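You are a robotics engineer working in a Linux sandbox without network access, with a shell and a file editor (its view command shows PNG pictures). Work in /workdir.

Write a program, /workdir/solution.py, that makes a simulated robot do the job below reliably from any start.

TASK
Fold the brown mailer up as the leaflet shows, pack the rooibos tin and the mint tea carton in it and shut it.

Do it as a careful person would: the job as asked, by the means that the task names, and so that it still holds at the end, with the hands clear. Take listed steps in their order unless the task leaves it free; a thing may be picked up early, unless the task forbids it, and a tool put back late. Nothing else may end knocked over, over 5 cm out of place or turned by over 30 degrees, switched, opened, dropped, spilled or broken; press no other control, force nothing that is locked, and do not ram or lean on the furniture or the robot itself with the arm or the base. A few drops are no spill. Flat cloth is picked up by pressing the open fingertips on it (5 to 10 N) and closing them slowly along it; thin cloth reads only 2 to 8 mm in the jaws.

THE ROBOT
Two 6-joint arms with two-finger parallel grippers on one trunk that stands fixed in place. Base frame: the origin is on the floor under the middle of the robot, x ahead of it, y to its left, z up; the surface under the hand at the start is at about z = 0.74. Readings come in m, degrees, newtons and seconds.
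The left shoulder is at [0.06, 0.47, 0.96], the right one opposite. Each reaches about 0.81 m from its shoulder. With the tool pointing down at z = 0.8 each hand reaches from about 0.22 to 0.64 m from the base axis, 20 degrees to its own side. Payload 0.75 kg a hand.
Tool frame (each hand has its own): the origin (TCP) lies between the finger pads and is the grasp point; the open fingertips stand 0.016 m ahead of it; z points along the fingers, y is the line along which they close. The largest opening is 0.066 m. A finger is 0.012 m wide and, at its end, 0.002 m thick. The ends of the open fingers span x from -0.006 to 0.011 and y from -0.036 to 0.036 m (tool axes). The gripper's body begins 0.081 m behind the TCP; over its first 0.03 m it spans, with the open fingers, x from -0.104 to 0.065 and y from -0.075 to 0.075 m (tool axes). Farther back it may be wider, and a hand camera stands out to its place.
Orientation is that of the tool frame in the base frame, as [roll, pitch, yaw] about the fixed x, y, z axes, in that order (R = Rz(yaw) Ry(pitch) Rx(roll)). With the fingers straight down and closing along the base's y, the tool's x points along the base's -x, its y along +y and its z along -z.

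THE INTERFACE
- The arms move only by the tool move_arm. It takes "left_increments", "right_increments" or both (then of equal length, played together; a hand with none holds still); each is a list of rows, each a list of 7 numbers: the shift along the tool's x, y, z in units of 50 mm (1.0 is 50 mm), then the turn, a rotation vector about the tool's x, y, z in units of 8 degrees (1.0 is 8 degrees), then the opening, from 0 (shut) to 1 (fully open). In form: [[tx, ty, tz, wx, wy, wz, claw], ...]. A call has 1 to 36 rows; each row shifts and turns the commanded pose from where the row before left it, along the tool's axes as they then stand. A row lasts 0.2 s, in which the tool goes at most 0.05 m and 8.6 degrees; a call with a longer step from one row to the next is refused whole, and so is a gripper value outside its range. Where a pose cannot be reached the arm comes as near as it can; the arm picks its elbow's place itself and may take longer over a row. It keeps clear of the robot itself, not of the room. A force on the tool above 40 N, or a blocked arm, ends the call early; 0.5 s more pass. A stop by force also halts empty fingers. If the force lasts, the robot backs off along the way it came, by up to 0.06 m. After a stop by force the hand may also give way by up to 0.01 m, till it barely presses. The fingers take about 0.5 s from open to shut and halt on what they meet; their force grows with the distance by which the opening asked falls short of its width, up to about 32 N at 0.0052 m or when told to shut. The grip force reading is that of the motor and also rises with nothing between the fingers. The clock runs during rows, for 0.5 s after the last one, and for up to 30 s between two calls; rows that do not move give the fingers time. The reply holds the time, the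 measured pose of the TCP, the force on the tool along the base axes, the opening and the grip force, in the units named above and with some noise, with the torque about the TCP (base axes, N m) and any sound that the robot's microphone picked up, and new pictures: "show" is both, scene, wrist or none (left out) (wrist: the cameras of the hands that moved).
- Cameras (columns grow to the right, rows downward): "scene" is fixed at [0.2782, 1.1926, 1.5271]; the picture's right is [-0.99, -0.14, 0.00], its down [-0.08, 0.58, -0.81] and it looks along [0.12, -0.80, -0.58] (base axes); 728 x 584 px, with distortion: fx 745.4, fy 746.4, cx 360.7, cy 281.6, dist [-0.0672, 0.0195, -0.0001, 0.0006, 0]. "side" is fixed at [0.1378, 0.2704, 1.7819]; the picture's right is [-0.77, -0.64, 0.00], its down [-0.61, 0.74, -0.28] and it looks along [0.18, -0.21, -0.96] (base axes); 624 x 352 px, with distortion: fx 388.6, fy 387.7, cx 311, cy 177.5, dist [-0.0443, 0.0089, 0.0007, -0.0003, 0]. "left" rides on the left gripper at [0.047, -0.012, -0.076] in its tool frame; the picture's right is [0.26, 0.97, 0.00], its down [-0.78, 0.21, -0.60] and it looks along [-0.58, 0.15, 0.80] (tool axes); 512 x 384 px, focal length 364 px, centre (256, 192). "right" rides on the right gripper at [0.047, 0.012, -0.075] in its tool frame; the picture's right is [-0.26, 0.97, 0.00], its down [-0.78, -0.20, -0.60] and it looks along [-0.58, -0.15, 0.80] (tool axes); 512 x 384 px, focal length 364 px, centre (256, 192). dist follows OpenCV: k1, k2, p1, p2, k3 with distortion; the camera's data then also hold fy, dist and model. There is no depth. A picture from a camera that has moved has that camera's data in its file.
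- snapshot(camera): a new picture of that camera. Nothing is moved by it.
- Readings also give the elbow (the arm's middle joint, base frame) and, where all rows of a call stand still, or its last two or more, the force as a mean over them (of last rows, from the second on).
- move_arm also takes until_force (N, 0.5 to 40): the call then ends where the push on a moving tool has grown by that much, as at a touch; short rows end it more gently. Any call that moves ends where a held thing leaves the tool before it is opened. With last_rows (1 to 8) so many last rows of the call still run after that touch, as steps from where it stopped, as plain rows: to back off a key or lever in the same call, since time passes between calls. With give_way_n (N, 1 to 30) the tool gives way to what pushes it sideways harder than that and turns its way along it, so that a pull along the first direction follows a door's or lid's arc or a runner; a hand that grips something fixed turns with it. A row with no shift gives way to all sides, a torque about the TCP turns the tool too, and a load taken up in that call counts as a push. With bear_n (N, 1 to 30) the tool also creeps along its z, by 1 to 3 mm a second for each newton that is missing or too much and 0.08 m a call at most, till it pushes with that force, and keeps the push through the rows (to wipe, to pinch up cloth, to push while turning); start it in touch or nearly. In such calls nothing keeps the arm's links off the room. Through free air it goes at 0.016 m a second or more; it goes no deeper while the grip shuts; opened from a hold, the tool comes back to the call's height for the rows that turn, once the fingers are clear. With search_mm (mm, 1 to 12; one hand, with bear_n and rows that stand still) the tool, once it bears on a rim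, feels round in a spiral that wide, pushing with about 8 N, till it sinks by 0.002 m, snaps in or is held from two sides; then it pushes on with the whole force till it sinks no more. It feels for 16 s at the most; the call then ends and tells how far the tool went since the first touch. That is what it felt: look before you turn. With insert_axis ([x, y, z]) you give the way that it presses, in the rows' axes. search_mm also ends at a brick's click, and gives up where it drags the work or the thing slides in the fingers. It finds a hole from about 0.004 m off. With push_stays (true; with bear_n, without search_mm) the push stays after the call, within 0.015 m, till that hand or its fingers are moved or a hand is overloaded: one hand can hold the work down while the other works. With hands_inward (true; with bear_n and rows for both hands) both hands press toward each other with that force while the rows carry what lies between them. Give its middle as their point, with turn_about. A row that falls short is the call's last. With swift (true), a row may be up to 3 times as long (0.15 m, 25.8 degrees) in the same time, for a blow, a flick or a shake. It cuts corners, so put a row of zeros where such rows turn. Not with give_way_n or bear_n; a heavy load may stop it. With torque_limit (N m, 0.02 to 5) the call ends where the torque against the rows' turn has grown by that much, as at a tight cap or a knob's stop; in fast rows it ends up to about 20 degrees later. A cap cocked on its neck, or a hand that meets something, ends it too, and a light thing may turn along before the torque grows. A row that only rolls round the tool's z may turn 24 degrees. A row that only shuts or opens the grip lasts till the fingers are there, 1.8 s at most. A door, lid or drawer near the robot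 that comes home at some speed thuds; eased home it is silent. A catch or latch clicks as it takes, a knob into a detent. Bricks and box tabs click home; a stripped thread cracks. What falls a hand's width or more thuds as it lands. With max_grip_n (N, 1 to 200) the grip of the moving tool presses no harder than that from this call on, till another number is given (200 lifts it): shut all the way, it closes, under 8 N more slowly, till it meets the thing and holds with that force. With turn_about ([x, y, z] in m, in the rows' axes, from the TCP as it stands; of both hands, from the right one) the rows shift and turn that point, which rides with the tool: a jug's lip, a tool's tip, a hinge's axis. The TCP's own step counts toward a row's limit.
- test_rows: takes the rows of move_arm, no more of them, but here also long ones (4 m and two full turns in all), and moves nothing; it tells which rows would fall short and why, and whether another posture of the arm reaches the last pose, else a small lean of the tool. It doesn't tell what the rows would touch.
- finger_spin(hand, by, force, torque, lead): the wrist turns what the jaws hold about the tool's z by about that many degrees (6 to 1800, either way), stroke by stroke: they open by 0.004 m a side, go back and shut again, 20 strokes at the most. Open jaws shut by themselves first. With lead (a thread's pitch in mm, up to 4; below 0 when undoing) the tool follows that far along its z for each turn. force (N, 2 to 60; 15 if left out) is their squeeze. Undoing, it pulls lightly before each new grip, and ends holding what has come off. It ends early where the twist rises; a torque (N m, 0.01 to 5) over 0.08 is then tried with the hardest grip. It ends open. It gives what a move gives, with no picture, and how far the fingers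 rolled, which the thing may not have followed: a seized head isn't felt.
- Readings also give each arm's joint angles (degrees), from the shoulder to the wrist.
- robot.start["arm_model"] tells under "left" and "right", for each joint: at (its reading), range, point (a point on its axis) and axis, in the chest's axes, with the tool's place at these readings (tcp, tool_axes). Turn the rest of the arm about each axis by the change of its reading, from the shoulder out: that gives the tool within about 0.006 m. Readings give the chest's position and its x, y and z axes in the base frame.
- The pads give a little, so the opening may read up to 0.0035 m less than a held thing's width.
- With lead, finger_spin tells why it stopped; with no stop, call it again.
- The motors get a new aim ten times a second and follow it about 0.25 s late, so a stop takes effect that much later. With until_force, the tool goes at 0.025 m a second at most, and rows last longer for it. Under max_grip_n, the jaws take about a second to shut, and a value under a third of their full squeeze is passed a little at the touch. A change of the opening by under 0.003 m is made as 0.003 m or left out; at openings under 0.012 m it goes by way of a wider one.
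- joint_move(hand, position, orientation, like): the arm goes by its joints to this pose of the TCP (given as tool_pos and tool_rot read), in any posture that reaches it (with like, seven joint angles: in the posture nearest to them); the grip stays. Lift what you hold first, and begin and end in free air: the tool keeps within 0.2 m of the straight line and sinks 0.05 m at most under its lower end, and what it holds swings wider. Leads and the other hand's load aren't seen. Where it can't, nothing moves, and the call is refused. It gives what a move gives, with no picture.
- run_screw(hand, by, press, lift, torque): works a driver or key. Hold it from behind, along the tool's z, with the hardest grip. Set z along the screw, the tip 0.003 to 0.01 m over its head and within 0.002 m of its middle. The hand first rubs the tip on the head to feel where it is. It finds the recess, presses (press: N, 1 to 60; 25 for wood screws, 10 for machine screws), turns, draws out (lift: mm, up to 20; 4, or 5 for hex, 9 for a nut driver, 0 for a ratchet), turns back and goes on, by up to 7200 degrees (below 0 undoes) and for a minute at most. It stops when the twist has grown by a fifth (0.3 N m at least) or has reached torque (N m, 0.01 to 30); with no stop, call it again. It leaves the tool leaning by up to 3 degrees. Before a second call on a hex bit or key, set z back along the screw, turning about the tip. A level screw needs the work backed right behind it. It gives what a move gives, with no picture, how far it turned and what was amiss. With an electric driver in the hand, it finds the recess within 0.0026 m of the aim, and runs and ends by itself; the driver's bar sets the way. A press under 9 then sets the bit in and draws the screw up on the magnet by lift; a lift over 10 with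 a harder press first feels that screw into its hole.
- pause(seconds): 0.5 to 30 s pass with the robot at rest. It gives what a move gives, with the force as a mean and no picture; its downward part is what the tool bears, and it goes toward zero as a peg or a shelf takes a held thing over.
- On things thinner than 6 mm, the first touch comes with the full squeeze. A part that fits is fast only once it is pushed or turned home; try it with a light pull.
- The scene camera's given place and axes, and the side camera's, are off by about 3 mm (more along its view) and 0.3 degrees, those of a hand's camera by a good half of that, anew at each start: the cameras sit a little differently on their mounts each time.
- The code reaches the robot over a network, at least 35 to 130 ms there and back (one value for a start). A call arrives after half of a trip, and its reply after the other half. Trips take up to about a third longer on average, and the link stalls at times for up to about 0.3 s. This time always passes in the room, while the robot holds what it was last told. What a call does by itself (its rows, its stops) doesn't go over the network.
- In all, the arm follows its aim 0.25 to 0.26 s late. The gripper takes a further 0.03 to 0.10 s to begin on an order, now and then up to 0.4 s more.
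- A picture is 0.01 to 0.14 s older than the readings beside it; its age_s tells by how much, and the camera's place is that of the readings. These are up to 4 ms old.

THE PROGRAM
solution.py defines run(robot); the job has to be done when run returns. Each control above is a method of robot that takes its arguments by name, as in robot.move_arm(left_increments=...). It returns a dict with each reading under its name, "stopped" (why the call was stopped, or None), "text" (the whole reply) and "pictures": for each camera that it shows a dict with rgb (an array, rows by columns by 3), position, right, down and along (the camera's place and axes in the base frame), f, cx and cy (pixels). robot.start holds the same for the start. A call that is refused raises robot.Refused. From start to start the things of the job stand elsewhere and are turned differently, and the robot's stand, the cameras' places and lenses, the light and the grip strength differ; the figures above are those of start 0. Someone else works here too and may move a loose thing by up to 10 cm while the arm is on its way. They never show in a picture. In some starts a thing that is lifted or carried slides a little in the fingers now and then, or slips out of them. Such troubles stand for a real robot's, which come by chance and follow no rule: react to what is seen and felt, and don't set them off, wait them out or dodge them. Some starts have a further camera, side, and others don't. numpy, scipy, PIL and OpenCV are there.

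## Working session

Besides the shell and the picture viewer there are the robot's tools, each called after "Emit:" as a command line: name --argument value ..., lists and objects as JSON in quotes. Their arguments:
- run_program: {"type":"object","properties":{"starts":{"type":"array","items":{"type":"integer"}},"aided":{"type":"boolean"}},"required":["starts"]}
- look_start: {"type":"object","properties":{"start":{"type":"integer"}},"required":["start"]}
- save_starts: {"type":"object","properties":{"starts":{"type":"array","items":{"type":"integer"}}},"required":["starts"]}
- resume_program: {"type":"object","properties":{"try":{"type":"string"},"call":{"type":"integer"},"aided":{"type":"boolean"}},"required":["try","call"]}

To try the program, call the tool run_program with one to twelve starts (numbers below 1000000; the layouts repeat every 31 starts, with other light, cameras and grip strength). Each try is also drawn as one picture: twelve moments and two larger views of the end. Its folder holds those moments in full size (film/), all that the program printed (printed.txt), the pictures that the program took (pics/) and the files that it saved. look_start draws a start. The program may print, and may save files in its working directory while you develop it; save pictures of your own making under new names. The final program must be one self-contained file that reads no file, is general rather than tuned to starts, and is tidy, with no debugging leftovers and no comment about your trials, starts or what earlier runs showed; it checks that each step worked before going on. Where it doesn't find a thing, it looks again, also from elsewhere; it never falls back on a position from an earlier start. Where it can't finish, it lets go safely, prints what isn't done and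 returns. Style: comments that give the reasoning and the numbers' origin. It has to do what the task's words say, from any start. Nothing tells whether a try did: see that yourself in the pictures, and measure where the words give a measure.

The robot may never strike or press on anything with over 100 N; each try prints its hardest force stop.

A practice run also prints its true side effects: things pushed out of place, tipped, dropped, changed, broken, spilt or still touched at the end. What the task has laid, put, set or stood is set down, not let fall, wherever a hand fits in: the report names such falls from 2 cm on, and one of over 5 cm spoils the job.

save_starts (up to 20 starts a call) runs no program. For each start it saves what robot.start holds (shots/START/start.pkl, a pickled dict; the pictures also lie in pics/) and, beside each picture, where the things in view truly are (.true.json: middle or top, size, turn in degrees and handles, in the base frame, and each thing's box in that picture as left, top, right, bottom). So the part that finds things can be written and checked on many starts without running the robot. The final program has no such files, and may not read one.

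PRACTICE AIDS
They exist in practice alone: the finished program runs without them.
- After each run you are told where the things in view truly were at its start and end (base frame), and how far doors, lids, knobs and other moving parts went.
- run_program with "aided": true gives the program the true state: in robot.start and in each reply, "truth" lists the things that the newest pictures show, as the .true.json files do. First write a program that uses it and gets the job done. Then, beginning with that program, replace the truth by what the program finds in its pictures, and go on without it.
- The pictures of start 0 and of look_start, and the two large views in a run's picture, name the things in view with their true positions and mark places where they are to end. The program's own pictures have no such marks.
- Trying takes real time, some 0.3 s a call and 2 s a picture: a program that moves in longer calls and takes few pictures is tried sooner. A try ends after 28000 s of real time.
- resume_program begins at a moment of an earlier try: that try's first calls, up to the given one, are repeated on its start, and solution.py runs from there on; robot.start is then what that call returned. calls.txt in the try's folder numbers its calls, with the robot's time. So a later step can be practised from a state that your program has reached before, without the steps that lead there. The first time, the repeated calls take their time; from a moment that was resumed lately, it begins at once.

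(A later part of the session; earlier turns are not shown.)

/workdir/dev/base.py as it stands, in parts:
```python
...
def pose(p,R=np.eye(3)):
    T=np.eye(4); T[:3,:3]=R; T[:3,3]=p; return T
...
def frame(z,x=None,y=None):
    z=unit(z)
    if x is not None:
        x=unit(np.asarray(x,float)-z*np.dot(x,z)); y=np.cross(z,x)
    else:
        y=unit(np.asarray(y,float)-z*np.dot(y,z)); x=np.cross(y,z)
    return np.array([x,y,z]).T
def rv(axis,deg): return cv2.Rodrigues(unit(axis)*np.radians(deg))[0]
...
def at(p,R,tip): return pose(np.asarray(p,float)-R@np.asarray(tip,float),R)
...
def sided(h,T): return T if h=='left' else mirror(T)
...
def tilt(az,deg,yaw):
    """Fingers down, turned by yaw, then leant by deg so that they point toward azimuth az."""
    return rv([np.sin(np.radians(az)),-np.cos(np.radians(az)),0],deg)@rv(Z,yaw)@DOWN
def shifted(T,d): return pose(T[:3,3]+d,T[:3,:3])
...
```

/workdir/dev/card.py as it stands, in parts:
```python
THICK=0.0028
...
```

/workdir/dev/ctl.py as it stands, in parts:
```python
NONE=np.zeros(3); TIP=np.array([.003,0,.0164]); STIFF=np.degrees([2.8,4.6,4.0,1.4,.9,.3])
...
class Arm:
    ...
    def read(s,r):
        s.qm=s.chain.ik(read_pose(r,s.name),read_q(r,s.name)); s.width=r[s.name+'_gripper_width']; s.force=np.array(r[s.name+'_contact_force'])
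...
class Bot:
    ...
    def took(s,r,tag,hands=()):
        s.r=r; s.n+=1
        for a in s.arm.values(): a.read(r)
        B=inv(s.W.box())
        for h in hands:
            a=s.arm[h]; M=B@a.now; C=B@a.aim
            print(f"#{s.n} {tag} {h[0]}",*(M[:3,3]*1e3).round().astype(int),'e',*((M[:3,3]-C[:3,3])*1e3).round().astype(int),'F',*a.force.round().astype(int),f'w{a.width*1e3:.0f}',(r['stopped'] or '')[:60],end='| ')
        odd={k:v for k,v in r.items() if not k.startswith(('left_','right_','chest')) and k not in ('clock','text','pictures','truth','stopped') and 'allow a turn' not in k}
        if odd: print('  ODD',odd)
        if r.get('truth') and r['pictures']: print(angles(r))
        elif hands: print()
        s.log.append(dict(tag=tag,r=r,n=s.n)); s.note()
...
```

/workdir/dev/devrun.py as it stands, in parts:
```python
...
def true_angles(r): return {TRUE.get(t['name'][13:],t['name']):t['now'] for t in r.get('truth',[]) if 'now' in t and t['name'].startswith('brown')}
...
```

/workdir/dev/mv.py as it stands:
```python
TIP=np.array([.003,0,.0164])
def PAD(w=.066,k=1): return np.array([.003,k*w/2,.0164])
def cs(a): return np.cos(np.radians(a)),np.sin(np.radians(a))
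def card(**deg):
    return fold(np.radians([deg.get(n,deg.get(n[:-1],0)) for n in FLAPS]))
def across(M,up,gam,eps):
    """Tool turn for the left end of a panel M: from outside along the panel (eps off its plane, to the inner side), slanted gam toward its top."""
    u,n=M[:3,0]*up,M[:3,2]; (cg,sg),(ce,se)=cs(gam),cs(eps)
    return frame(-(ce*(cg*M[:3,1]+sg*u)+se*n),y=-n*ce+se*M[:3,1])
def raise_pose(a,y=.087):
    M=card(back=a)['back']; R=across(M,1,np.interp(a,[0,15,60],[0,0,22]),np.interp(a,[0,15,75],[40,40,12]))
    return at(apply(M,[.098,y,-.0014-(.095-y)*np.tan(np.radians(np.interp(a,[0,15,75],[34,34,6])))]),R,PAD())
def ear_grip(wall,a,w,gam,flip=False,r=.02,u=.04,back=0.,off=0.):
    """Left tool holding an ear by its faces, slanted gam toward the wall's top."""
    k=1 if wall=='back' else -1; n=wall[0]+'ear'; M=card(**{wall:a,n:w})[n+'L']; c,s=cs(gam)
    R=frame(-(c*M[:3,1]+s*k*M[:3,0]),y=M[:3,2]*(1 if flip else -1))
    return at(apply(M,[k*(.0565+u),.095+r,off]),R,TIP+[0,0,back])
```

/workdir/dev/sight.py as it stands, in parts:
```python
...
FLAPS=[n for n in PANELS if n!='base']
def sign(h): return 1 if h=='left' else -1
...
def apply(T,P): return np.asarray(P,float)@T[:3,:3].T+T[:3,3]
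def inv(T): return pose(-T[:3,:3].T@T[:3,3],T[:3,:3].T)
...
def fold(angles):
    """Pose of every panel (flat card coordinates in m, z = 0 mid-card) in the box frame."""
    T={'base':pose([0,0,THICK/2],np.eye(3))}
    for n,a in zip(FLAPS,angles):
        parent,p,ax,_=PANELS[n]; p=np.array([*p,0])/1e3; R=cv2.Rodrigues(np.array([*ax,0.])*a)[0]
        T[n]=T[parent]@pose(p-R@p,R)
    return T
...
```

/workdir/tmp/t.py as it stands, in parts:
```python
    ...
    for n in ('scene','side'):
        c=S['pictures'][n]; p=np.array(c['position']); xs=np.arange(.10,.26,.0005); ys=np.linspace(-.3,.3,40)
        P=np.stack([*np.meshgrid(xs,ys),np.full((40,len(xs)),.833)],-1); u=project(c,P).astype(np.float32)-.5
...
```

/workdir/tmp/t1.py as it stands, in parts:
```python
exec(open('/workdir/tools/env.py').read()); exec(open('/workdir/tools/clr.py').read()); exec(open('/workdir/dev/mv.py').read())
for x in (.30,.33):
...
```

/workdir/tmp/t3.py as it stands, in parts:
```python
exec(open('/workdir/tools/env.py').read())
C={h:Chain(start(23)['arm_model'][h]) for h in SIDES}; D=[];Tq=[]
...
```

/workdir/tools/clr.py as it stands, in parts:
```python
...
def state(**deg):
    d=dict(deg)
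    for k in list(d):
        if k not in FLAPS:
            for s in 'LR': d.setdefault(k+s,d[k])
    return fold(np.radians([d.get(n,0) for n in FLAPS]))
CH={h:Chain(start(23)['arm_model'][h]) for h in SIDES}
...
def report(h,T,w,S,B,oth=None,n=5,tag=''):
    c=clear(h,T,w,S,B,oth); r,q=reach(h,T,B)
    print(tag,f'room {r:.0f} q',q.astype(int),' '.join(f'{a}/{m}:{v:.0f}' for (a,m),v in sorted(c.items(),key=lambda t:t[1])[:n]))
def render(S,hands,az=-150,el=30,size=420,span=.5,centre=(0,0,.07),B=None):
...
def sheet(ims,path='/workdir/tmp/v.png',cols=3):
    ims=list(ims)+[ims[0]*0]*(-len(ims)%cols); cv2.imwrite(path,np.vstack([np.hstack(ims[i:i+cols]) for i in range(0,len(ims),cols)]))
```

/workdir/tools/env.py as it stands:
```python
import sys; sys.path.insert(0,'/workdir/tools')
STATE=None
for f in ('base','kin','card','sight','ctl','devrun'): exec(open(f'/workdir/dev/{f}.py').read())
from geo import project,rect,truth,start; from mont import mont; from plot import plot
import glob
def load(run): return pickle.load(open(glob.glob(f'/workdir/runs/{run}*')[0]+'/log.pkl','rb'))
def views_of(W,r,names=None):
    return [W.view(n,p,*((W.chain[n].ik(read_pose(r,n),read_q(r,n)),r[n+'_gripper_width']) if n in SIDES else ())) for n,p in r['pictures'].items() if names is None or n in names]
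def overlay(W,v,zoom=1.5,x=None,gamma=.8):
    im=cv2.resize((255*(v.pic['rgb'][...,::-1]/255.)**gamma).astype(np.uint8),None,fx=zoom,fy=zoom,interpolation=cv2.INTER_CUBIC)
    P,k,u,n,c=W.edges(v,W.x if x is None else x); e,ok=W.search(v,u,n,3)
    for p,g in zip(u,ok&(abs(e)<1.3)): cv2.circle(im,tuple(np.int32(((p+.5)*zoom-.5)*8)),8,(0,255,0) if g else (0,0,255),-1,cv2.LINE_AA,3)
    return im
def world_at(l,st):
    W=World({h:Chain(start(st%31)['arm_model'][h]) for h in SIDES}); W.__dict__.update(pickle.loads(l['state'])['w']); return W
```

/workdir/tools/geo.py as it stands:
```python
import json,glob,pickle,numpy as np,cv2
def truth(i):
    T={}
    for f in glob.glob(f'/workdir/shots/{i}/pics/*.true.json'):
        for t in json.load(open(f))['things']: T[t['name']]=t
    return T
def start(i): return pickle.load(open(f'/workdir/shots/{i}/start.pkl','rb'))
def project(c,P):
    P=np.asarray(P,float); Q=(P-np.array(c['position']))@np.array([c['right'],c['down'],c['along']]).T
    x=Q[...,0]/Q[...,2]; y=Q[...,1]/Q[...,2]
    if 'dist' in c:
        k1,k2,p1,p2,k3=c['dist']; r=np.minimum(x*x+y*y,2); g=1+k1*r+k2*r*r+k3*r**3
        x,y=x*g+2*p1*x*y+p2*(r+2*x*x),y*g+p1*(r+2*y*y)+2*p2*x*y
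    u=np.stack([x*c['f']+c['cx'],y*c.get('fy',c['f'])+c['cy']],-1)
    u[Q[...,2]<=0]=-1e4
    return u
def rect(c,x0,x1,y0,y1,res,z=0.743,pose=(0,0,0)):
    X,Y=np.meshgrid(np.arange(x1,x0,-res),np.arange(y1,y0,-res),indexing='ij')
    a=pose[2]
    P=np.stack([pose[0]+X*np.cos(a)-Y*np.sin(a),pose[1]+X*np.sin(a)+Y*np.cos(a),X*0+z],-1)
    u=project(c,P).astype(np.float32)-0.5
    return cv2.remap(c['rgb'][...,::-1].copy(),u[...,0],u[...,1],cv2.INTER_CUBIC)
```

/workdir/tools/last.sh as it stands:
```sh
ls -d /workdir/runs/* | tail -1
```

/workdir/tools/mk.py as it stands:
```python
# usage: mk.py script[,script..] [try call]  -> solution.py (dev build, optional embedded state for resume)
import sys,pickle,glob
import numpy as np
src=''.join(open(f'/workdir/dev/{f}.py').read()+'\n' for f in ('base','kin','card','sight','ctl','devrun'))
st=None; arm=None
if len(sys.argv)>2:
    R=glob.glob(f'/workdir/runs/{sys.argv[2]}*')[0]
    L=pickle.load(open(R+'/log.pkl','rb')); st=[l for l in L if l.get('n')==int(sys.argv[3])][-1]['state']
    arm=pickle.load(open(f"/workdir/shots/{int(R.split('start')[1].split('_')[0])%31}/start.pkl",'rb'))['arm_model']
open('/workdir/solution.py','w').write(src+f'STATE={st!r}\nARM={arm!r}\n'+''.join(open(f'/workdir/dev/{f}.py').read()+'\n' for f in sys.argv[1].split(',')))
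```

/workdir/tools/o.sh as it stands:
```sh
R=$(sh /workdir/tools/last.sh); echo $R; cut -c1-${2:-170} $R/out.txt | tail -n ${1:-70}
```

View /workdir/start0/pics/000_scene.png

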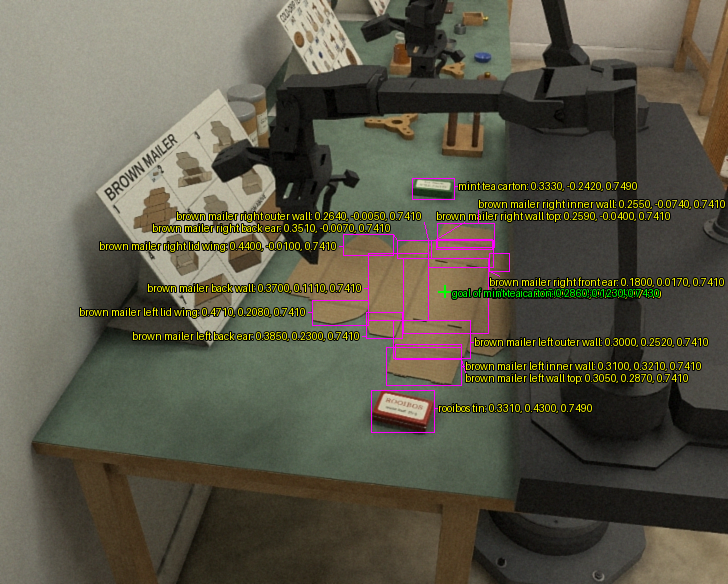

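```bash
cd /workdir; ls runs; for f in e9 e10 e13; do echo "## $f"; cat dev/$f.py; done; cut -c1-200 runs/021*/out.txt | tail -n 24
```

```text
003_start23
004_start5
005_start23
006_start5
007_start5
008_start5
009_start18
010_start21
010_start23
011_start23
011_start5
012_start5
013_start23
014_start23
015_start23
016_start23
017_start23
018_start23
019_start23
020_start23
021_start23
022_start18
## e9
TIP=np.array([.003,0,.0164])
def job(b):
    L,R=b.left,b.right; B=b.W.box()
    Rr=tilt(90,12,0); IN=lambda w:np.array([.003,-w/2,.0164]); Rl=tilt(-90,20,-90)
    tip=lambda:print('     tip',(apply(inv(B)@R.now,IN(R.width))*1e3).round(1),b.r['right_grasp_force'])
    x=.082
    b.run(left=L.swing(B@at([.088,.075,.015],Rl,TIP),0),right=R.swing(B@at([x,-.151,.012],Rr,IN(.056)),.85))
    for z in (.003,-.003,-.006): b.run(left=L.line(B@at([.088,.075,z],Rl,TIP),v=.005),tag='hold',press=['left'])
    b.run(right=R.line([B@at([x,-.151,z],Rr,IN(.056)) for z in (.003,0,-.001)],v=.005),tag='down'); tip()
    b.run(right=R.stay(1,0),max_grip_n=4,tag='close',show='both'); tip()
    arc=lambda a,r,Rr,w:B@at([x,-.095-r*np.cos(np.radians(a)),.001+r*np.sin(np.radians(a))],Rr,IN(w))
    for a in (15,30,45):
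        b.run(right=R.line([arc(k,.0516,Rr,.042) for k in range(a-12,a+1,3)],v=.005),tag=f'arc{a}',show='both'); tip()
    b.run(right=R.stay(3,1),tag='free',show='both',max_grip_n=200)
    R2=tilt(90,50,0)
    b.run(right=R.line([arc(30,.07,Rr,.066),arc(8,.065,R2,.066)],v=.01),tag='behind',show='both')
    b.run(right=R.line([arc(8,.047,R2,.066),arc(20,.042,R2,.066)],v=.005),tag='under',show='both')
    last=20
    for a in (60,90,120,150,172):
        rot=lambda k:tilt(90,np.interp(k,[20,90],[50,25]),0)
        b.run(right=R.line([arc(k,.04,rot(k),.066) for k in range(last,a+1,6)],v=.008),tag=f'push{a}',show='both')
        if a==150: b.run(right=R.stay(30),tag='wait',show='both')
        last=int(a*.4)-6
        b.run(right=R.line([arc(k,.04,rot(k),.066) for k in range(a,last-1,-6)],v=.012),tag='free',show='both')
    b.run(right=R.stay(35),tag='free',show='both'); b.run(right=R.stay(35),tag='free',show='both')
## e10
TIP=np.array([.003,0,.0164])
def job(b):
    L,R=b.left,b.right; B=b.W.box()
    Rr=tilt(90,12,0); IN=lambda w:np.array([.003,-w/2,.0164]); Rl=tilt(-90,20,-90)
    tip=lambda:print('     tip',(apply(inv(B)@R.now,IN(R.width))*1e3).round(1),b.r['right_grasp_force'])
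    x=.082
    b.run(left=L.swing(B@at([.088,.075,.015],Rl,TIP),0),right=R.swing(B@at([x,-.151,.012],Rr,IN(.056)),.85))
    for z in (.003,-.003,-.006): b.run(left=L.line(B@at([.088,.075,z],Rl,TIP),v=.005),tag='hold',press=['left'])
    b.run(right=R.line([B@at([x,-.151,z],Rr,IN(.056)) for z in (.003,0,-.001)],v=.005),tag='down'); tip()
    b.run(right=R.stay(1,0),max_grip_n=4,tag='close',show='both'); tip()
    arc=lambda a,r,Rr,w:B@at([x,-.095-r*np.cos(np.radians(a)),.001+r*np.sin(np.radians(a))],Rr,IN(w))
    b.run(right=R.line([arc(k,.0516,Rr,.042) for k in range(3,25,3)],v=.005),tag='arc',show='both'); tip()
    for y in (-.138,-.13,-.122,-.115):
        b.run(right=R.line(B@at([x,y,.021],Rr,IN(.042)),v=.005),tag='in',show='both'); tip()
    b.run(right=R.stay(3,1),tag='free',show='both',max_grip_n=200)
    R2=tilt(90,25,0)
    go=lambda a,tag:b.run(right=R.line(arc(a,.035,R2,.066),v=.012),tag=tag,show='both')
    go(50,'p'); go(90,'p90'); go(50,'x'); go(25,'free')
    for t in (5,10,30,60):
        go(55,'x'); go(90,'p90')
        for k in range(max(1,t//30)): b.took(b.robot.pause(seconds=min(t,30)),'pause')
        go(55,'x'); go(25,f'free after {t}')
    b.took(b.robot.pause(seconds=30),'pause'); go(25,'free 30 later')
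## e13
def job(b):
    L,R=b.left,b.right; B=pose([.360,.005,.74],rv(Z,2)); S=lambda T:B@mirror(T)
    H=lambda z:B@at([-.035,.055,z],tilt(-60,28,-90),TIP)
    b.run(left=L.line([shifted(L.aim,Z*.03),H(.015)]),right=R.line(shifted(R.aim,np.array([0,0,0.05]))))
    b.run(left=L.line([H(.003),H(-.004)],v=.004),tag='hold',press=['left'])
    def G(a,up=0):
        M=card(back=a,bear=90)['bearL']; return S(shifted(at(apply(M,[.088,.128,0]),tilt(0,a*.55,0),TIP),Z*up))
    b.run(right=R.line([G(0,.06)],.5),tag='over',show='both')
    b.run(right=R.line([G(0)],v=.01),tag='down',show='both')
    b.run(right=R.stay(2,0),tag='grip',show='both',max_grip_n=4)
    last=0
    for a in (10,20,30,45,60,75,88):
        b.run(right=R.stay(3,after=R.line([G(k) for k in np.linspace(last,a,4)[1:]],v=.006)),tag=f'up{a}',show='both'); last=a
    b.run(right=R.stay(30),tag='wait',show='both')
    b.run(right=R.stay(5,.5),tag='open',show='both',max_grip_n=200)
    b.run(right=R.stay(30),tag='wait',show='both')
#30 wait r 74 -94 58 e -1 -1 2 F 4 2 -5 w66 | T 364 2 4 bearR=28
#31 away r 72 -154 137 e -1 -1 1 F 6 4 -5 w66 | T 364 2 4 bearR=40
#32 over r 98 -98 61 e 1 1 0 F 3 2 2 w0 | T 364 2 4 bearR=40
#33 flat r 99 -140 21 e 0 2 1 F 3 3 4 w0 | T 364 1 4 bearR=3
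#34 free r 97 -108 68 e 0 1 1 F -12 -12 1 w0 | T 364 1 4 bearR=21
#35 flat r 99 -141 20 e 1 1 1 F 2 3 4 w0 | T 364 1 4 bearR=2
#37 free r 98 -109 68 e 0 0 1 F -12 -12 2 w0 | T 365 1 4 bearR=14
#38 wait r 98 -107 68 e 0 1 2 F -6 -7 0 w0 | T 365 1 4 bearR=14
#39 press l -31 38 19 e 3 -2 8 F -7 12 13 w0 | 
#40 drag l -53 36 20 e 6 -3 8 F 7 -8 -4 w0 | T 349 -5 6 bearR=15
#41 drag l -36 35 19 e -1 -6 7 F -10 8 11 w0 | T 366 -7 6 bearR=15
#42 press l -33 34 19 e 1 -6 12 F -9 11 19 w0 | 
#43 drag l -50 35 20 e 9 -5 13 F 6 -7 1 w0 | T 354 -8 7 bearR=15
#44 drag l -37 31 19 e -2 -10 12 F -9 8 14 w0 | T 368 -13 7 bearR=16
```

```bash
cd /workdir
cat > tmp/d1.py <<'E'
exec(open('tools/env.py').read()); exec(open('tools/clr.py').read()); exec(open('dev/mv.py').read())
print(np.degrees(CH['left'].lim).round())
B=pose([.31,0,.74])
def lidpose(a,u,y,gam,eps,w,off=0):
    M=card(back=a)['lid']; R=across(M,1,gam,eps)
    return at(apply(M,[.0565+u,y,-.0014-off]),R,PAD(w))
hold=at([-.01,0,.003],tilt(0,0,180),TIP)
for a,u,y,gam,eps,w,wing in ((0,.088,.097,0,35,.066,33),(15,.088,.085,10,33,.066,33),(30,.088,.078,15,20,.05,20),(45,.088,.075,20,8,.02,8),(60,.088,.075,20,0,.003,0),(90,.088,.075,25,0,.003,0),(110,.088,.075,30,0,.003,0),(130,.088,.075,35,-5,.003,-5),(145,.088,.075,35,-12,.003,-10)):
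    T=lidpose(a,u,y,gam,eps,w,-.002 if a==0 else 0); S=state(back=a,wingL=wing)
    report('left',T,w,S,B,(hold,.066) if a<=90 else None,7,f'a{a}')
report('right',hold,.066,state(back=85),B)
E
python3 tmp/d1.py
```

```text
[[-175.  175.]
 [-104.   70.]
 [   2.  178.]
 [-175.  175.]
 [-105.  126.]
 [-175.  175.]]
a0 room 23 q [ 28  47  93  84  46 -39] f+/table:-1 f+/wingL:4 f+/lid:9 rail/table:16 f+/back:18 f+/bearL:19 rail/wingL:41
a15 room 27 q [ 30  43  95  85  46 -50] f+/lid:-2 f+/wingL:-1 f+/back:18 f+/table:19 f+/bearL:21 rail/wingL:23 rail/table:32
a30 room 26 q [ 28  44  98  94  55 -75] f+/lid:-3 f+/wingL:-3 rail/wingL:12 f+/back:20 f+/bearL:21 rail/table:28 dummy/wingL:30
a45 room 23 q [ 26  47  96  91  64 -92] f+/lid:-1 f+/wingL:-1 rail/wingL:6 f-/lid:17 f-/wingL:20 f+/back:20 f+/bearL:21
a60 room 24 q [  26   46   98   92   67 -110] f+/lid:0 f-/lid:0 f+/wingL:1 f-/wingL:1 rail/wingL:6 f+/back:20 f-/back:20
a90 room 28 q [  33   33  116  105   52 -147] rail/wingL:-0 f+/lid:0 f-/lid:0 f+/wingL:1 f-/wingL:1 f+/back:21 f-/back:21
a110 room -4 q [ 41  27 128 129  44 179] rail/wingL:-2 f+/lid:0 f-/lid:0 f+/wingL:1 f-/wingL:1 f+/back:21 f-/back:21
a130 room 20 q [ 50  27 134 155  43 142] rail/wingL:-4 f-/lid:-0 f-/wingL:-0 f+/lid:0 f+/wingL:2 rail/stand:13 cam/wingL:20
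a145 room -99 q [ 55  30 136 165  47 120] rail/wingL:-3 f-/wingL:-3 f-/lid:-2 f+/lid:0 rail/stand:0 f+/wingL:4 dummy/stand:21
 room 20 q [  63   50   71    0   60 -117] f+/base:0 f-/base:0 f+/table:3 f-/table:3 cam/lid:13
```

```bash
cd /workdir; cat > tmp/d1.py <<'E'
exec(open('tools/env.py').read()); exec(open('tools/clr.py').read()); exec(open('dev/mv.py').read())
B=pose([.32,0,.74])
def lidpose(a,u,y,gam,eps,w,off=0):
    M=card(back=a)['lid']; R=across(M,1,gam,eps)@rv(Z,180)
    return at(apply(M,[.0565+u,y,-.0014-off]),R,PAD(w,-1))
hold=at([-.01,0,.003],tilt(0,0,180),TIP); ims=[]
for a,u,y,gam,eps,w,wing in ((0,.088,.097,0,35,.066,33),(15,.088,.085,15,33,.066,33),(30,.088,.078,22,24,.05,24),(45,.088,.078,25,14,.02,12),(60,.088,.078,25,6,.012,4),(80,.088,.078,25,0,.003,0),(90,.088,.078,25,0,.003,0),(110,.088,.078,25,0,.003,0),(130,.088,.078,25,-8,.003,-6),(146,.088,.078,28,-18,.003,-15)):
    T=lidpose(a,u,y,gam,eps,w,-.002 if a==0 else 0); S=state(back=a,wingL=wing)
    report('left',T,w,S,B,(hold,.066) if a<=90 else None,10,f'a{a}')
    if a in (0,45,80,146): ims.append(render(S,[(T,w)]+[(hold,.066)]*(a<90),az=-120,B=B))
sheet(ims,cols=2)
E
python3 tmp/d1.py | sed 's/f[+-]\/[a-zA-Z]*:-\?[0-9]* //g'
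```

```text
a0 room 23 q [ 28  47  92  84  47 142] rail/table:16 rail/wingL:41 cam/wingL:43 rail/bearL:45 rail/outerL:51
a15 room 25 q [ 29  45  90  77  49 137] cam/wingL:18 rail/wingL:22 rail/table:33 rail/bearL:43 f+/lid:51
a30 room 26 q [ 29  44  93  81  53 118] cam/wingL:8 rail/wingL:10 rail/table:36 f+/other:45
a45 room 26 q [27 44 96 85 57 96] rail/wingL:6 cam/wingL:8 f+/bearL:27
a60 room 28 q [ 27  42 100  89  59  75] rail/wingL:5 cam/wingL:7 f+/bearL:23
a80 room 33 q [ 29  37 108  96  56  49] rail/wingL:5 cam/wingL:7 f+/bearL:22
a90 room 36 q [ 32  34 115 104  53  33] rail/wingL:5 cam/wingL:7 f+/bearL:22
a110 room 38 q [ 37  32 126 126  52  -2] rail/wingL:5 cam/wingL:7 dummy/innerL:19 f-/bearL:22
a130 room 38 q [ 41  32 130 134  53 -30] rail/wingL:6 cam/wingL:7 dummy/innerL:21 f-/bearL:22
a146 room 33 q [ 46  31 132 142  46 -52] rail/wingL:4 cam/wingL:6 rail/innerL:17 rail/table:20 f+/back:21
```

View /workdir/tmp/v.png

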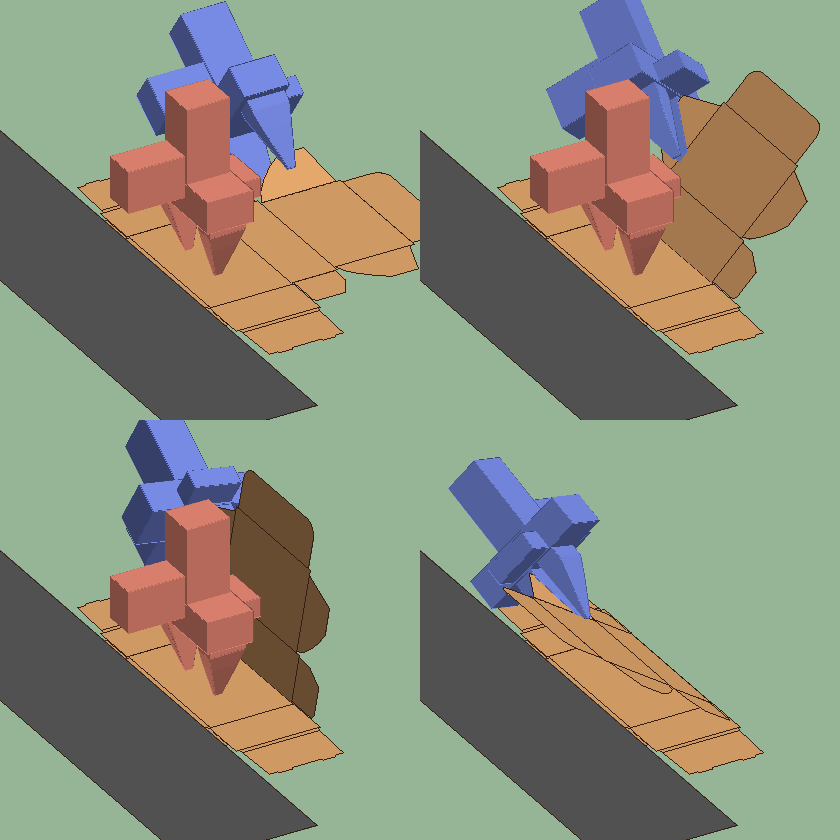

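```bash
cd /workdir; cat > dev/steps.py <<'E'
def PAD(w=.066,k=1): return np.array([.003,k*w/2,.0164])
def cs(a): return np.cos(np.radians(a)),np.sin(np.radians(a))
def card(**deg): return fold(np.radians([deg.get(n,deg.get(n[:-1],0)) for n in FLAPS]))
def level(az): return np.array([*cs(az),0])
SHOW='both'
class Hand:
    """One arm, spoken to in the box's frame as if it were the left one."""
    def __init__(s,b,h): s.b,s.h,s.a=b,h,b.arm[h]; s.S='L' if h=='left' else 'R'
    def world(s,T): return s.b.W.box()@sided(s.h,T)
    def box(s,T): return sided(s.h,inv(s.b.W.box())@T)
    def vec(s,F): return np.asarray(F,float)*[1,sign(s.h),1]@s.b.W.box()[:3,:3].T
    @property
    def now(s): return s.box(s.a.now)
    @property
    def aim(s): return s.box(s.a.aim)
    def line(s,Ts,w=None,push=None,**kw):
        return s.a.line([s.world(T) for T in (Ts if isinstance(Ts,list) else [Ts])],None if w is None else w/.066,push=None if push is None else s.vec(push),**kw)
    def swing(s,T,w=None,**kw): return s.a.swing(s.world(T),None if w is None else w/.066,**kw)
    def stay(s,n=1,w=None,after=None): return s.a.stay(n,None if w is None else w/.066,after)
    def run(s,rows,tag='',**kw): return s.b.run(**{s.h:rows},tag=tag,**{'show':SHOW,**kw})
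def press(H,T,force=20):
    H.run(H.line(T,push=-force*Z,after=H.line([shifted(T,Z*.006),T],v=.01)),'press')
def let_go(H,*Ts):
    H.run(H.line(list(Ts),after=H.line(H.aim,push=NONE)),'let go')
def pry_pose(edge,out,k,z,w=.058): return at(np.r_[edge,z]+level(out)*.005,tilt(out+180,12,out-90*k),PAD(w,k))
def pry(H,edge,out,k,r,top=45,grip=4):
    H.run(H.line([pry_pose(edge,out,k,z) for z in (.004,0,-.001)],.058,v=.006),'down')
    H.run(H.stay(1,0),'close',max_grip_n=grip); w=H.a.width; T=H.aim; o=level(out)
    H.run(H.stay(15,after=H.line([shifted(T,o*r*(cs(a)[0]-1)+Z*(r*cs(a)[1]+.002)) for a in np.arange(3,top+1,3)],v=.005)),'pry')
    H.run(H.stay(2,.066),'free',max_grip_n=200)
def lid_grip(a,u,y,gam,eps,w,off=0):
    M=card(back=a)['lid']; (cg,sg),(ce,se)=cs(gam),cs(eps); n=M[:3,2]
    return at(apply(M,[.0565+u,y,-THICK/2-off]),frame(-(ce*(cg*M[:3,1]+sg*M[:3,0])+se*n),y=n*ce-se*M[:3,1]),PAD(w,-1))
E
cat > dev/e16.py <<'E'
def job(b):
    L,R=Hand(b,'left'),Hand(b,'right'); edge=(.186,.1413)
    hold=at([-.01,0,.003],tilt(0,0,180),TIP)
    b.run(left=L.swing(pry_pose(edge,90,-1,.03),.058),right=R.swing(shifted(hold,Z*.05),.066),show='both',tag='over')
    press(R,hold)
    pry(L,edge,90,-1,.0543)
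    L.run(L.line([shifted(L.aim,np.array([0,.03,0])),lid_grip(0,.095,.155,0,35,.066,-.008)],v=.015),'behind')
    L.run(L.line([lid_grip(0,.09,.125,0,35,.066,-.005),lid_grip(0,.086,.102,0,35,.066,-.005)],v=.008),'under')
    K=np.array([(0,.086,.102,0,35,.066),(15,.084,.087,15,33,.066),(30,.084,.08,22,24,.05),(45,.084,.079,25,14,.03),(60,.084,.079,25,6,.016),(80,.084,.079,25,0,.014)])
    P=lambda a:[np.interp(a,K[:,0],K[:,i]) for i in range(6)]
    for a0,a1 in ((3,15),(18,30),(33,45),(48,60),(63,80)):
        rows=None
        for a in np.arange(a0,a1+1,3): rows=L.line(lid_grip(*P(a)),P(a)[5],after=rows,v=.008)
        L.run(rows,f'a{a1}')
E
python3 tools/mk.py steps,e16 022 6
```

```text
(no output)
```

Emit:
resume_program --try "022_start18" --call 6 --aided true

```text
start 18: the program ran to its end; ended at 36 s after 6 calls; force stops 0; side effects: mailer is still touched; picture: runs/023_start18/film.png
truly, at the start (base frame, m): brown mailer middle [0.304, -0.007, 0.741], turned -88.0 degrees; rooibos tin middle [0.378, 0.31, 0.749], turned -57.0 degrees; brown mailer inside top [0.308, -0.006, 0.743], turned -88.0 degrees; mint tea carton middle [0.396, -0.294, 0.749], turned 32.0 degrees; brown mailer right back ear middle [0.396, -0.123, 0.741], turned to 0.0 degrees (shut 90.0, open 0.0); brown mailer right wall top middle [0.311, -0.171, 0.741], turned to 0.0 degrees (shut 90.0, open 0.0); brown mailer right inner wall middle [0.312, -0.206, 0.741], turned to 0.0 degrees (shut 90.0, open 0.0); brown mailer right outer wall middle [0.31, -0.137, 0.741], turned to -0.0 degrees (shut 90.0, open 0.0); brown mailer right lid wing middle [0.483, -0.11, 0.741], turned to 0.0 degrees (shut 90.0, open 0.0); brown mailer right front ear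 middle [0.223, -0.13, 0.741], turned to -0.0 degrees (shut 90.0, open 0.0); brown mailer left inner wall middle [0.296, 0.192, 0.741], turned to 0.0 degrees (shut 90.0, open 0.0); brown mailer back wall middle [0.392, -0.003, 0.741], turned to -0.0 degrees (shut 90.0, open 0.0); brown mailer left wall top middle [0.298, 0.158, 0.741], turned to 0.0 degrees (shut 90.0, open 0.0); brown mailer left back ear middle [0.386, 0.117, 0.741], turned to 0.0 degrees (shut 90.0, open 0.0); brown mailer left outer wall middle [0.299, 0.123, 0.741], turned to -0.0 degrees (shut 90.0, open 0.0); brown mailer lid middle [0.479, 0.0, 0.741], turned to -0.0 degrees (shut 90.0, open 0.0)
truly, at the end (base frame, m): brown mailer middle [0.304, -0.007, 0.741], turned -88.0 degrees; rooibos tin middle [0.378, 0.31, 0.749], turned -57.0 degrees; brown mailer inside top [0.308, -0.007, 0.743], turned -88.0 degrees; mint tea carton middle [0.396, -0.294, 0.749], turned 32.0 degrees; brown mailer left lid wing middle [0.475, 0.109, 0.742], turned to 0.3 degrees (shut 90.0, open 0.0); brown mailer front wall middle [0.216, -0.01, 0.742], turned to 0.0 degrees (shut 90.0, open 0.0); brown mailer back wall middle [0.392, -0.004, 0.741], turned to 0.0 degrees (shut 90.0, open 0.0); brown mailer left back ear middle [0.387, 0.116, 0.742], turned to 0.0 degrees (shut 90.0, open 0.0); brown mailer lid middle [0.478, -0.001, 0.742], turned to -0.0 degrees (shut 90.0, open 0.0); brown mailer right outer wall middle [0.308, -0.137, 0.742], turned to 0.1 degrees (shut 90.0, open 0.0); brown mailer left outer wall middle [0.3, 0.123, 0.742], turned to 0.1 degrees (shut 90.0, open 0.0); brown mailer right front ear middle [0.221, -0.13, 0.742], turned to 0.0 degrees (shut 90.0, open 0.0); brown mailer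 tuck flap middle [0.561, 0.001, 0.742], turned to 0.0 degrees (shut 90.0, open 0.0); brown mailer left front ear middle [0.213, 0.11, 0.742], turned to 0.0 degrees (shut 90.0, open 0.0); brown mailer right back ear middle [0.394, -0.124, 0.742], turned to 0.0 degrees (shut 90.0, open 0.0); brown mailer right wall top middle [0.309, -0.172, 0.742], turned to -0.0 degrees (shut 90.0, open 0.0)
truly, parts that move: brown mailer right back ear turns from 90 (shut) to 0 (open) degrees: 0 at the start, 0 to 0 on the way, 0 at the end; brown mailer right wall top turns from 90 (shut) to 0 (open) degrees: 0 at the start, 0 to 0 on the way, -0 at the end; brown mailer right inner wall turns from 90 (shut) to 0 (open) degrees: 0 at the start, 0 to 0 on the way, 0 at the end; brown mailer right outer wall turns from 90 (shut) to 0 (open) degrees: -0 at the start, -0 to 0.1 on the way, 0.1 at the end; brown mailer right lid wing turns from 90 (shut) to 0 (open) degrees: 0 at the start, 0 to 0 on the way, 0 at the end; brown mailer right front ear turns from 90 (shut) to 0 (open) degrees: -0 at the start, -0 to -0 on the way, 0 at the end; brown mailer left inner wall turns from 90 (shut) to 0 (open) degrees: 0 at the start, 0 to 0 on the way, 0 at the end; brown mailer back wall turns from 90 (shut) to 0 (open) degrees: -0 at the start, -0 to 0.1 on the way, 0 at the end
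ach {T[:3,3].round(3)} {np.degrees(q).round()}')
                                                                ^^^^^^^^^^^^^^^^^^^^^^^^^^^^^^^^^^^^^^^^^^^^^^^^^^^^^^^^^^^^^^^^^^^^^^^^^^^^^^^^^^^^^^
<run_path>.Failed: left hand cannot reach [0.468 0.14  0.795] [  30.   38.   90.   37.   42. -173.]
```

```bash
cd /workdir; sh tools/o.sh
```

```text
/workdir/runs/023_start18
#7 over l 185 120 53 e 2 -1 1 F -9 6 2 w58 | #7 over r -12 0 71 e 1 0 2 F -6 -11 2 w66 | T 304 -7 2 
#8 press r -12 -1 18 e 1 -1 -1 F 3 6 23 w66 | T 304 -7 2 
#9 down l 184 121 21 e 1 0 0 F 3 -3 8 w58 | T 304 -7 2 
#10 close l 185 122 21 e 2 1 0 F 9 -4 -4 w40 | T 304 -7 2 
#11 pry l 184 104 63 e 1 -1 2 F -6 4 2 w0 | T 304 -7 2 
#12 free l 183 106 61 e 0 0 0 F 2 -1 3 w66 | T 304 -7 2 
Traceback (most recent call last):
  File "solution.py", line 445, in run
    try: b=Bot(robot); job(b)
                       ~~~^^^
  File "solution.py", line 493, in job
    L.run(L.line([shifted(L.aim,np.array([0,.03,0])),lid_grip(0,.095,.155,0,35,.066,-.008)],v=.015),'behind')
          ~~~~~~^^^^^^^^^^^^^^^^^^^^^^^^^^^^^^^^^^^^^^^^^^^^^^^^^^^^^^^^^^^^^^^^^^^^^^^^^^^^^^^^^^^
  File "solution.py", line 469, in line
    return s.a.line([s.world(T) for T in (Ts if isinstance(Ts,list) else [Ts])],None if w is None else w/.066,push=None if push is None else s.vec(push),**kw)
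           ~~~~~~~~^^^^^^^^^^^^^^^^^^^^^^^^^^^^^^^^^^^^^^^^^^^^^^^^^^^^^^^^^^^^^^^^^^^^^^^^^^^^^^^^^^^^^^^^^^^^^^^^^^^^^^^^^^^^^^^^^^^^^^^^^^^^^^^^^^^^^^^^^^^
  File "solution.py", line 349, in line
    if gap(s.chain.fk(q),T)[0]>2e-4 or s.chain.room(q-s.off)<2: raise Failed(f'{s.name} hand cannot reach {T[:3,3].round(3)} {np.degrees(q).round()}')
                                                                ^^^^^^^^^^^^^^^^^^^^^^^^^^^^^^^^^^^^^^^^^^^^^^^^^^^^^^^^^^^^^^^^^^^^^^^^^^^^^^^^^^^^^^
<run_path>.Failed: left hand cannot reach [0.468 0.14  0.795] [  30.   38.   90.   37.   42. -173.]
```

```bash
cd /workdir; cat > tools/pics.py <<'E'
# usage: pics.py n:cam[,n:cam...] [cols] [zoom]  -> tmp/v.png from the latest run's log (cam l,r,s; s is cropped round the box)
import sys,pickle,glob,cv2,numpy as np
R=sorted(glob.glob('/workdir/runs/*/log.pkl'),key=lambda p:__import__('os').path.getmtime(p))[-1] if len(sys.argv)<5 else glob.glob(f'/workdir/runs/{sys.argv[4]}*/log.pkl')[0]
L={l['n']:l for l in pickle.load(open(R,'rb'))}; ims=[]; cols=int(sys.argv[2]) if len(sys.argv)>2 else 3; z=float(sys.argv[3]) if len(sys.argv)>3 else .8
for it in sys.argv[1].split(','):
    n,c=it.split(':'); l=L[int(n)]; p=l['r']['pictures'][dict(l='left',r='right',s='scene',d='side')[c]]; im=p['rgb'][...,::-1]
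    if c in 'sd':
        x=pickle.loads(l['state'])['w']['x']; d=np.array([x[36]+.02,x[37],.8])-p['position']; u=np.array([d@p['right'],d@p['down']])/(d@p['along'])*p['f']+[p['cx'],p['cy']]
        im=cv2.getRectSubPix(np.ascontiguousarray(im),(256,192),(float(u[0]),float(u[1])))
    im=cv2.resize((255*(im/255.)**.75).astype(np.uint8),(int(512*z),int(384*z)),interpolation=cv2.INTER_CUBIC); cv2.putText(im,f"{it} {l['tag']}",(4,14),0,.5,(0,255,255),1); ims.append(im)
ims+=[ims[0]*0]*(-len(ims)%cols); cv2.imwrite('/workdir/tmp/v.png',np.vstack([np.hstack(ims[i:i+cols]) for i in range(0,len(ims),cols)]))
E
python3 tools/pics.py 9:l,10:l 2 1.1
```

```text
(no output)
```

View /workdir/tmp/v.png

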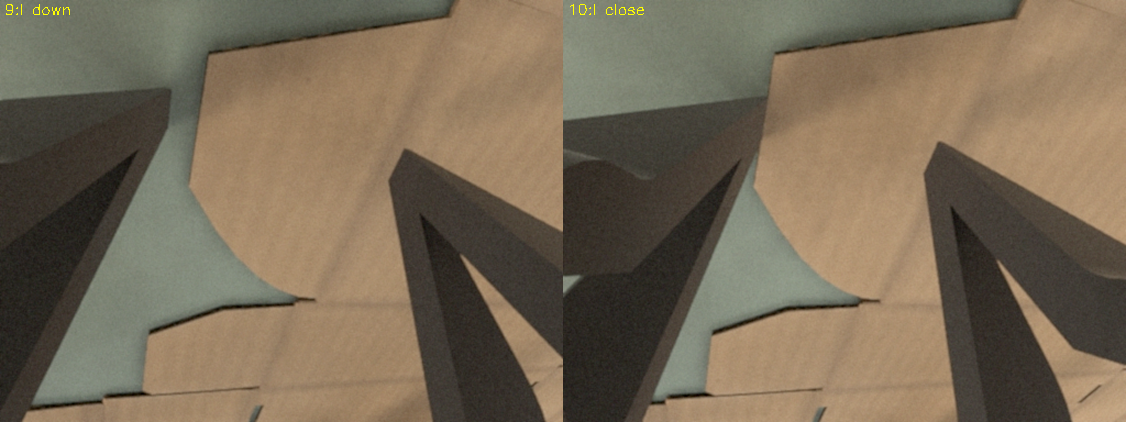

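```bash
cd /workdir; cat > dev/e17.py <<'E'
def job(b):
    L,R=Hand(b,'left'),Hand(b,'right'); edge=(.186,.1413); r=.0543; o=Y
    for grip,inw,tl in ((4,0,12),(4,.007,12),(8,0,12),(4,0,22)):
        P=lambda z:at(np.r_[edge,z]+o*.004,tilt(-90,tl,180),PAD(.058,-1))
        L.run(L.line([P(.02),P(.004),P(0),P(-.002)],.058,v=.008),'down',max_grip_n=200,show='none')
        L.run(L.stay(1,0),f'close {grip} {inw} {tl}',max_grip_n=grip); T=shifted(L.aim,-o*inw)
        for A in ((0,),(3,),(6,9),(12,15,18),(21,24,27)):
            L.run(L.line([shifted(T,o*r*(cs(a)[0]-1)+Z*(r*cs(a)[1]+.001)) for a in A],v=.005),f'pry{A[-1]}')
            if L.a.width<.01: break
        L.run(L.stay(2,.066),'free',max_grip_n=200)
        if true_angles(b.r).get('wingL',0)>5: break
E
python3 tools/mk.py steps,e17 023 9
```

```text
(no output)
```

Emit:
resume_program --try "023_start18" --call 9 --aided true

```text
start 18: the program ran to its end; ended at 50 s after 16 calls; force stops 0; side effects: mailer is still touched; picture: runs/024_start18/film.png
truly, at the start (base frame, m): brown mailer middle [0.304, -0.007, 0.741], turned -88.0 degrees; rooibos tin middle [0.378, 0.31, 0.749], turned -57.0 degrees; brown mailer inside top [0.308, -0.006, 0.743], turned -88.0 degrees; mint tea carton middle [0.396, -0.294, 0.749], turned 32.0 degrees; brown mailer right back ear middle [0.396, -0.123, 0.741], turned to 0.0 degrees (shut 90.0, open 0.0); brown mailer right wall top middle [0.311, -0.171, 0.741], turned to 0.0 degrees (shut 90.0, open 0.0); brown mailer right inner wall middle [0.312, -0.206, 0.741], turned to 0.0 degrees (shut 90.0, open 0.0); brown mailer right outer wall middle [0.31, -0.137, 0.741], turned to -0.0 degrees (shut 90.0, open 0.0); brown mailer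 right lid wing middle [0.483, -0.11, 0.741], turned to 0.0 degrees (shut 90.0, open 0.0); brown mailer right front ear middle [0.223, -0.13, 0.741], turned to -0.0 degrees (shut 90.0, open 0.0); brown mailer left inner wall middle [0.296, 0.192, 0.741], turned to 0.0 degrees (shut 90.0, open 0.0); brown mailer back wall middle [0.392, -0.003, 0.741], turned to -0.0 degrees (shut 90.0, open 0.0); brown mailer left wall top middle [0.298, 0.158, 0.741], turned to 0.0 degrees (shut 90.0, open 0.0); brown mailer left back ear middle [0.386, 0.117, 0.741], turned to 0.0 degrees (shut 90.0, open 0.0); brown mailer left outer wall middle [0.299, 0.123, 0.741], turned to -0.0 degrees (shut 90.0, open 0.0); brown mailer lid middle [0.479, 0.0, 0.741], turned to -0.0 degrees (shut 90.0, open 0.0)
truly, at the end (base frame, m): brown mailer middle [0.302, -0.009, 0.741], turned -92.0 degrees; rooibos tin middle [0.378, 0.31, 0.749], turned -57.0 degrees; brown mailer inside top [0.306, -0.009, 0.743], turned -92.0 degrees; mint tea carton middle [0.396, -0.294, 0.749], turned 32.0 degrees; brown mailer left lid wing middle [0.481, 0.093, 0.749], turned to 18.3 degrees (shut 90.0, open 0.0); brown mailer front wall middle [0.214, -0.006, 0.742], turned to 0.2 degrees (shut 90.0, open 0.0); brown mailer back wall middle [0.39, -0.013, 0.742], turned to 0.1 degrees (shut 90.0, open 0.0); brown mailer left back ear middle [0.393, 0.107, 0.742], turned to 0.0 degrees (shut 90.0, open 0.0); brown mailer right outer wall middle [0.296, -0.139, 0.742], turned to 0.3 degrees (shut 90.0, open 0.0); brown mailer lid middle [0.476, -0.016, 0.742], turned to -0.1 degrees (shut 90.0, open 0.0); brown mailer left outer wall middle [0.307, 0.121, 0.742], turned to 0.3 degrees (shut 90.0, open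 0.0); brown mailer right front ear middle [0.21, -0.126, 0.742], turned to 0.0 degrees (shut 90.0, open 0.0); brown mailer left front ear middle [0.22, 0.114, 0.742], turned to 0.0 degrees (shut 90.0, open 0.0); brown mailer right back ear middle [0.383, -0.133, 0.742], turned to 0.1 degrees (shut 90.0, open 0.0); brown mailer tuck flap middle [0.559, -0.019, 0.742], turned to 0.1 degrees (shut 90.0, open 0.0); brown mailer right wall top middle [0.295, -0.174, 0.742], turned to -0.1 degrees (shut 90.0, open 0.0)
truly, parts that move: brown mailer right back ear turns from 90 (shut) to 0 (open) degrees: 0 at the start, 0 to 0.1 on the way, 0.1 at the end; brown mailer right wall top turns from 90 (shut) to 0 (open) degrees: 0 at the start, -0.1 to 0 on the way, -0.1 at the end; brown mailer right inner wall turns from 90 (shut) to 0 (open) degrees: 0 at the start, 0 to 0 on the way, 0 at the end; brown mailer right outer wall turns from 90 (shut) to 0 (open) degrees: -0 at the start, -0 to 0.5 on the way, 0.3 at the end; brown mailer right lid wing turns from 90 (shut) to 0 (open) degrees: 0 at the start, 0 to 0 on the way, 0 at the end; brown mailer right front ear turns from 90 (shut) to 0 (open) degrees: -0 at the start, -0 to -0 on the way, 0 at the end; brown mailer left inner wall turns from 90 (shut) to 0 (open) degrees: 0 at the start, 0 to 0 on the way, 0 at the end; brown mailer back wall turns from 90 (shut) to 0 (open) degrees: -0 at the start, -0 to 1.2 on the way, 0.1 at the end
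```

```bash
cd /workdir; sh tools/o.sh
```

```text
/workdir/runs/024_start18
#10 down l 183 119 22 e 0 -1 1 F 2 0 7 w58 | 
#11 close 4 0 12 l 184 121 20 e 1 0 0 F -9 9 2 w42 | T 304 -7 2 
#12 pry0 l 185 124 19 e 2 3 -2 F 11 -5 -5 w32 | T 304 -7 2 
#13 pry3 l 185 128 21 e 2 7 -3 F 6 1 -5 w18 | T 303 -8 1 wingL=4
#14 pry9 l 186 125 27 e 3 6 -3 F 8 -1 -5 w18 | T 303 -8 0 wingL=9
#15 pry18 l 186 123 34 e 3 6 -4 F 1 3 -7 w16 | T 303 -8 0 wingL=15
#16 pry27 l 185 112 49 e 2 -2 3 F -1 0 -5 w0 | T 303 -8 0 wingL=4
#17 free l 185 112 49 e 2 -2 3 F 10 -8 -4 w66 | T 303 -8 0 wingL=4
#18 down l 184 120 21 e 1 -1 1 F 1 0 8 w58 | 
#19 close 4 0.007 12 l 184 122 20 e 1 2 0 F -6 3 5 w44 | T 303 -8 0 wingL=4
#20 pry0 l 185 118 19 e 2 4 -2 F -13 13 2 w29 | T 303 -8 0 wingL=3
#21 pry3 l 185 119 21 e 2 6 -3 F 11 -4 -6 w22 | T 302 -9 -1 wingL=7
#22 pry9 l 187 117 27 e 4 5 -3 F -2 5 -6 w17 | T 302 -9 -1 wingL=14
#23 pry18 l 186 115 37 e 3 4 0 F 5 1 -5 w14 | T 302 -9 -2 wingL=26
#24 pry27 l 186 107 51 e 3 -1 6 F 2 0 -4 w5 | T 302 -9 -2 wingL=46
#25 free l 184 106 45 e 1 -2 0 F 2 -1 3 w66 | T 302 -9 -2 wingL=18
```

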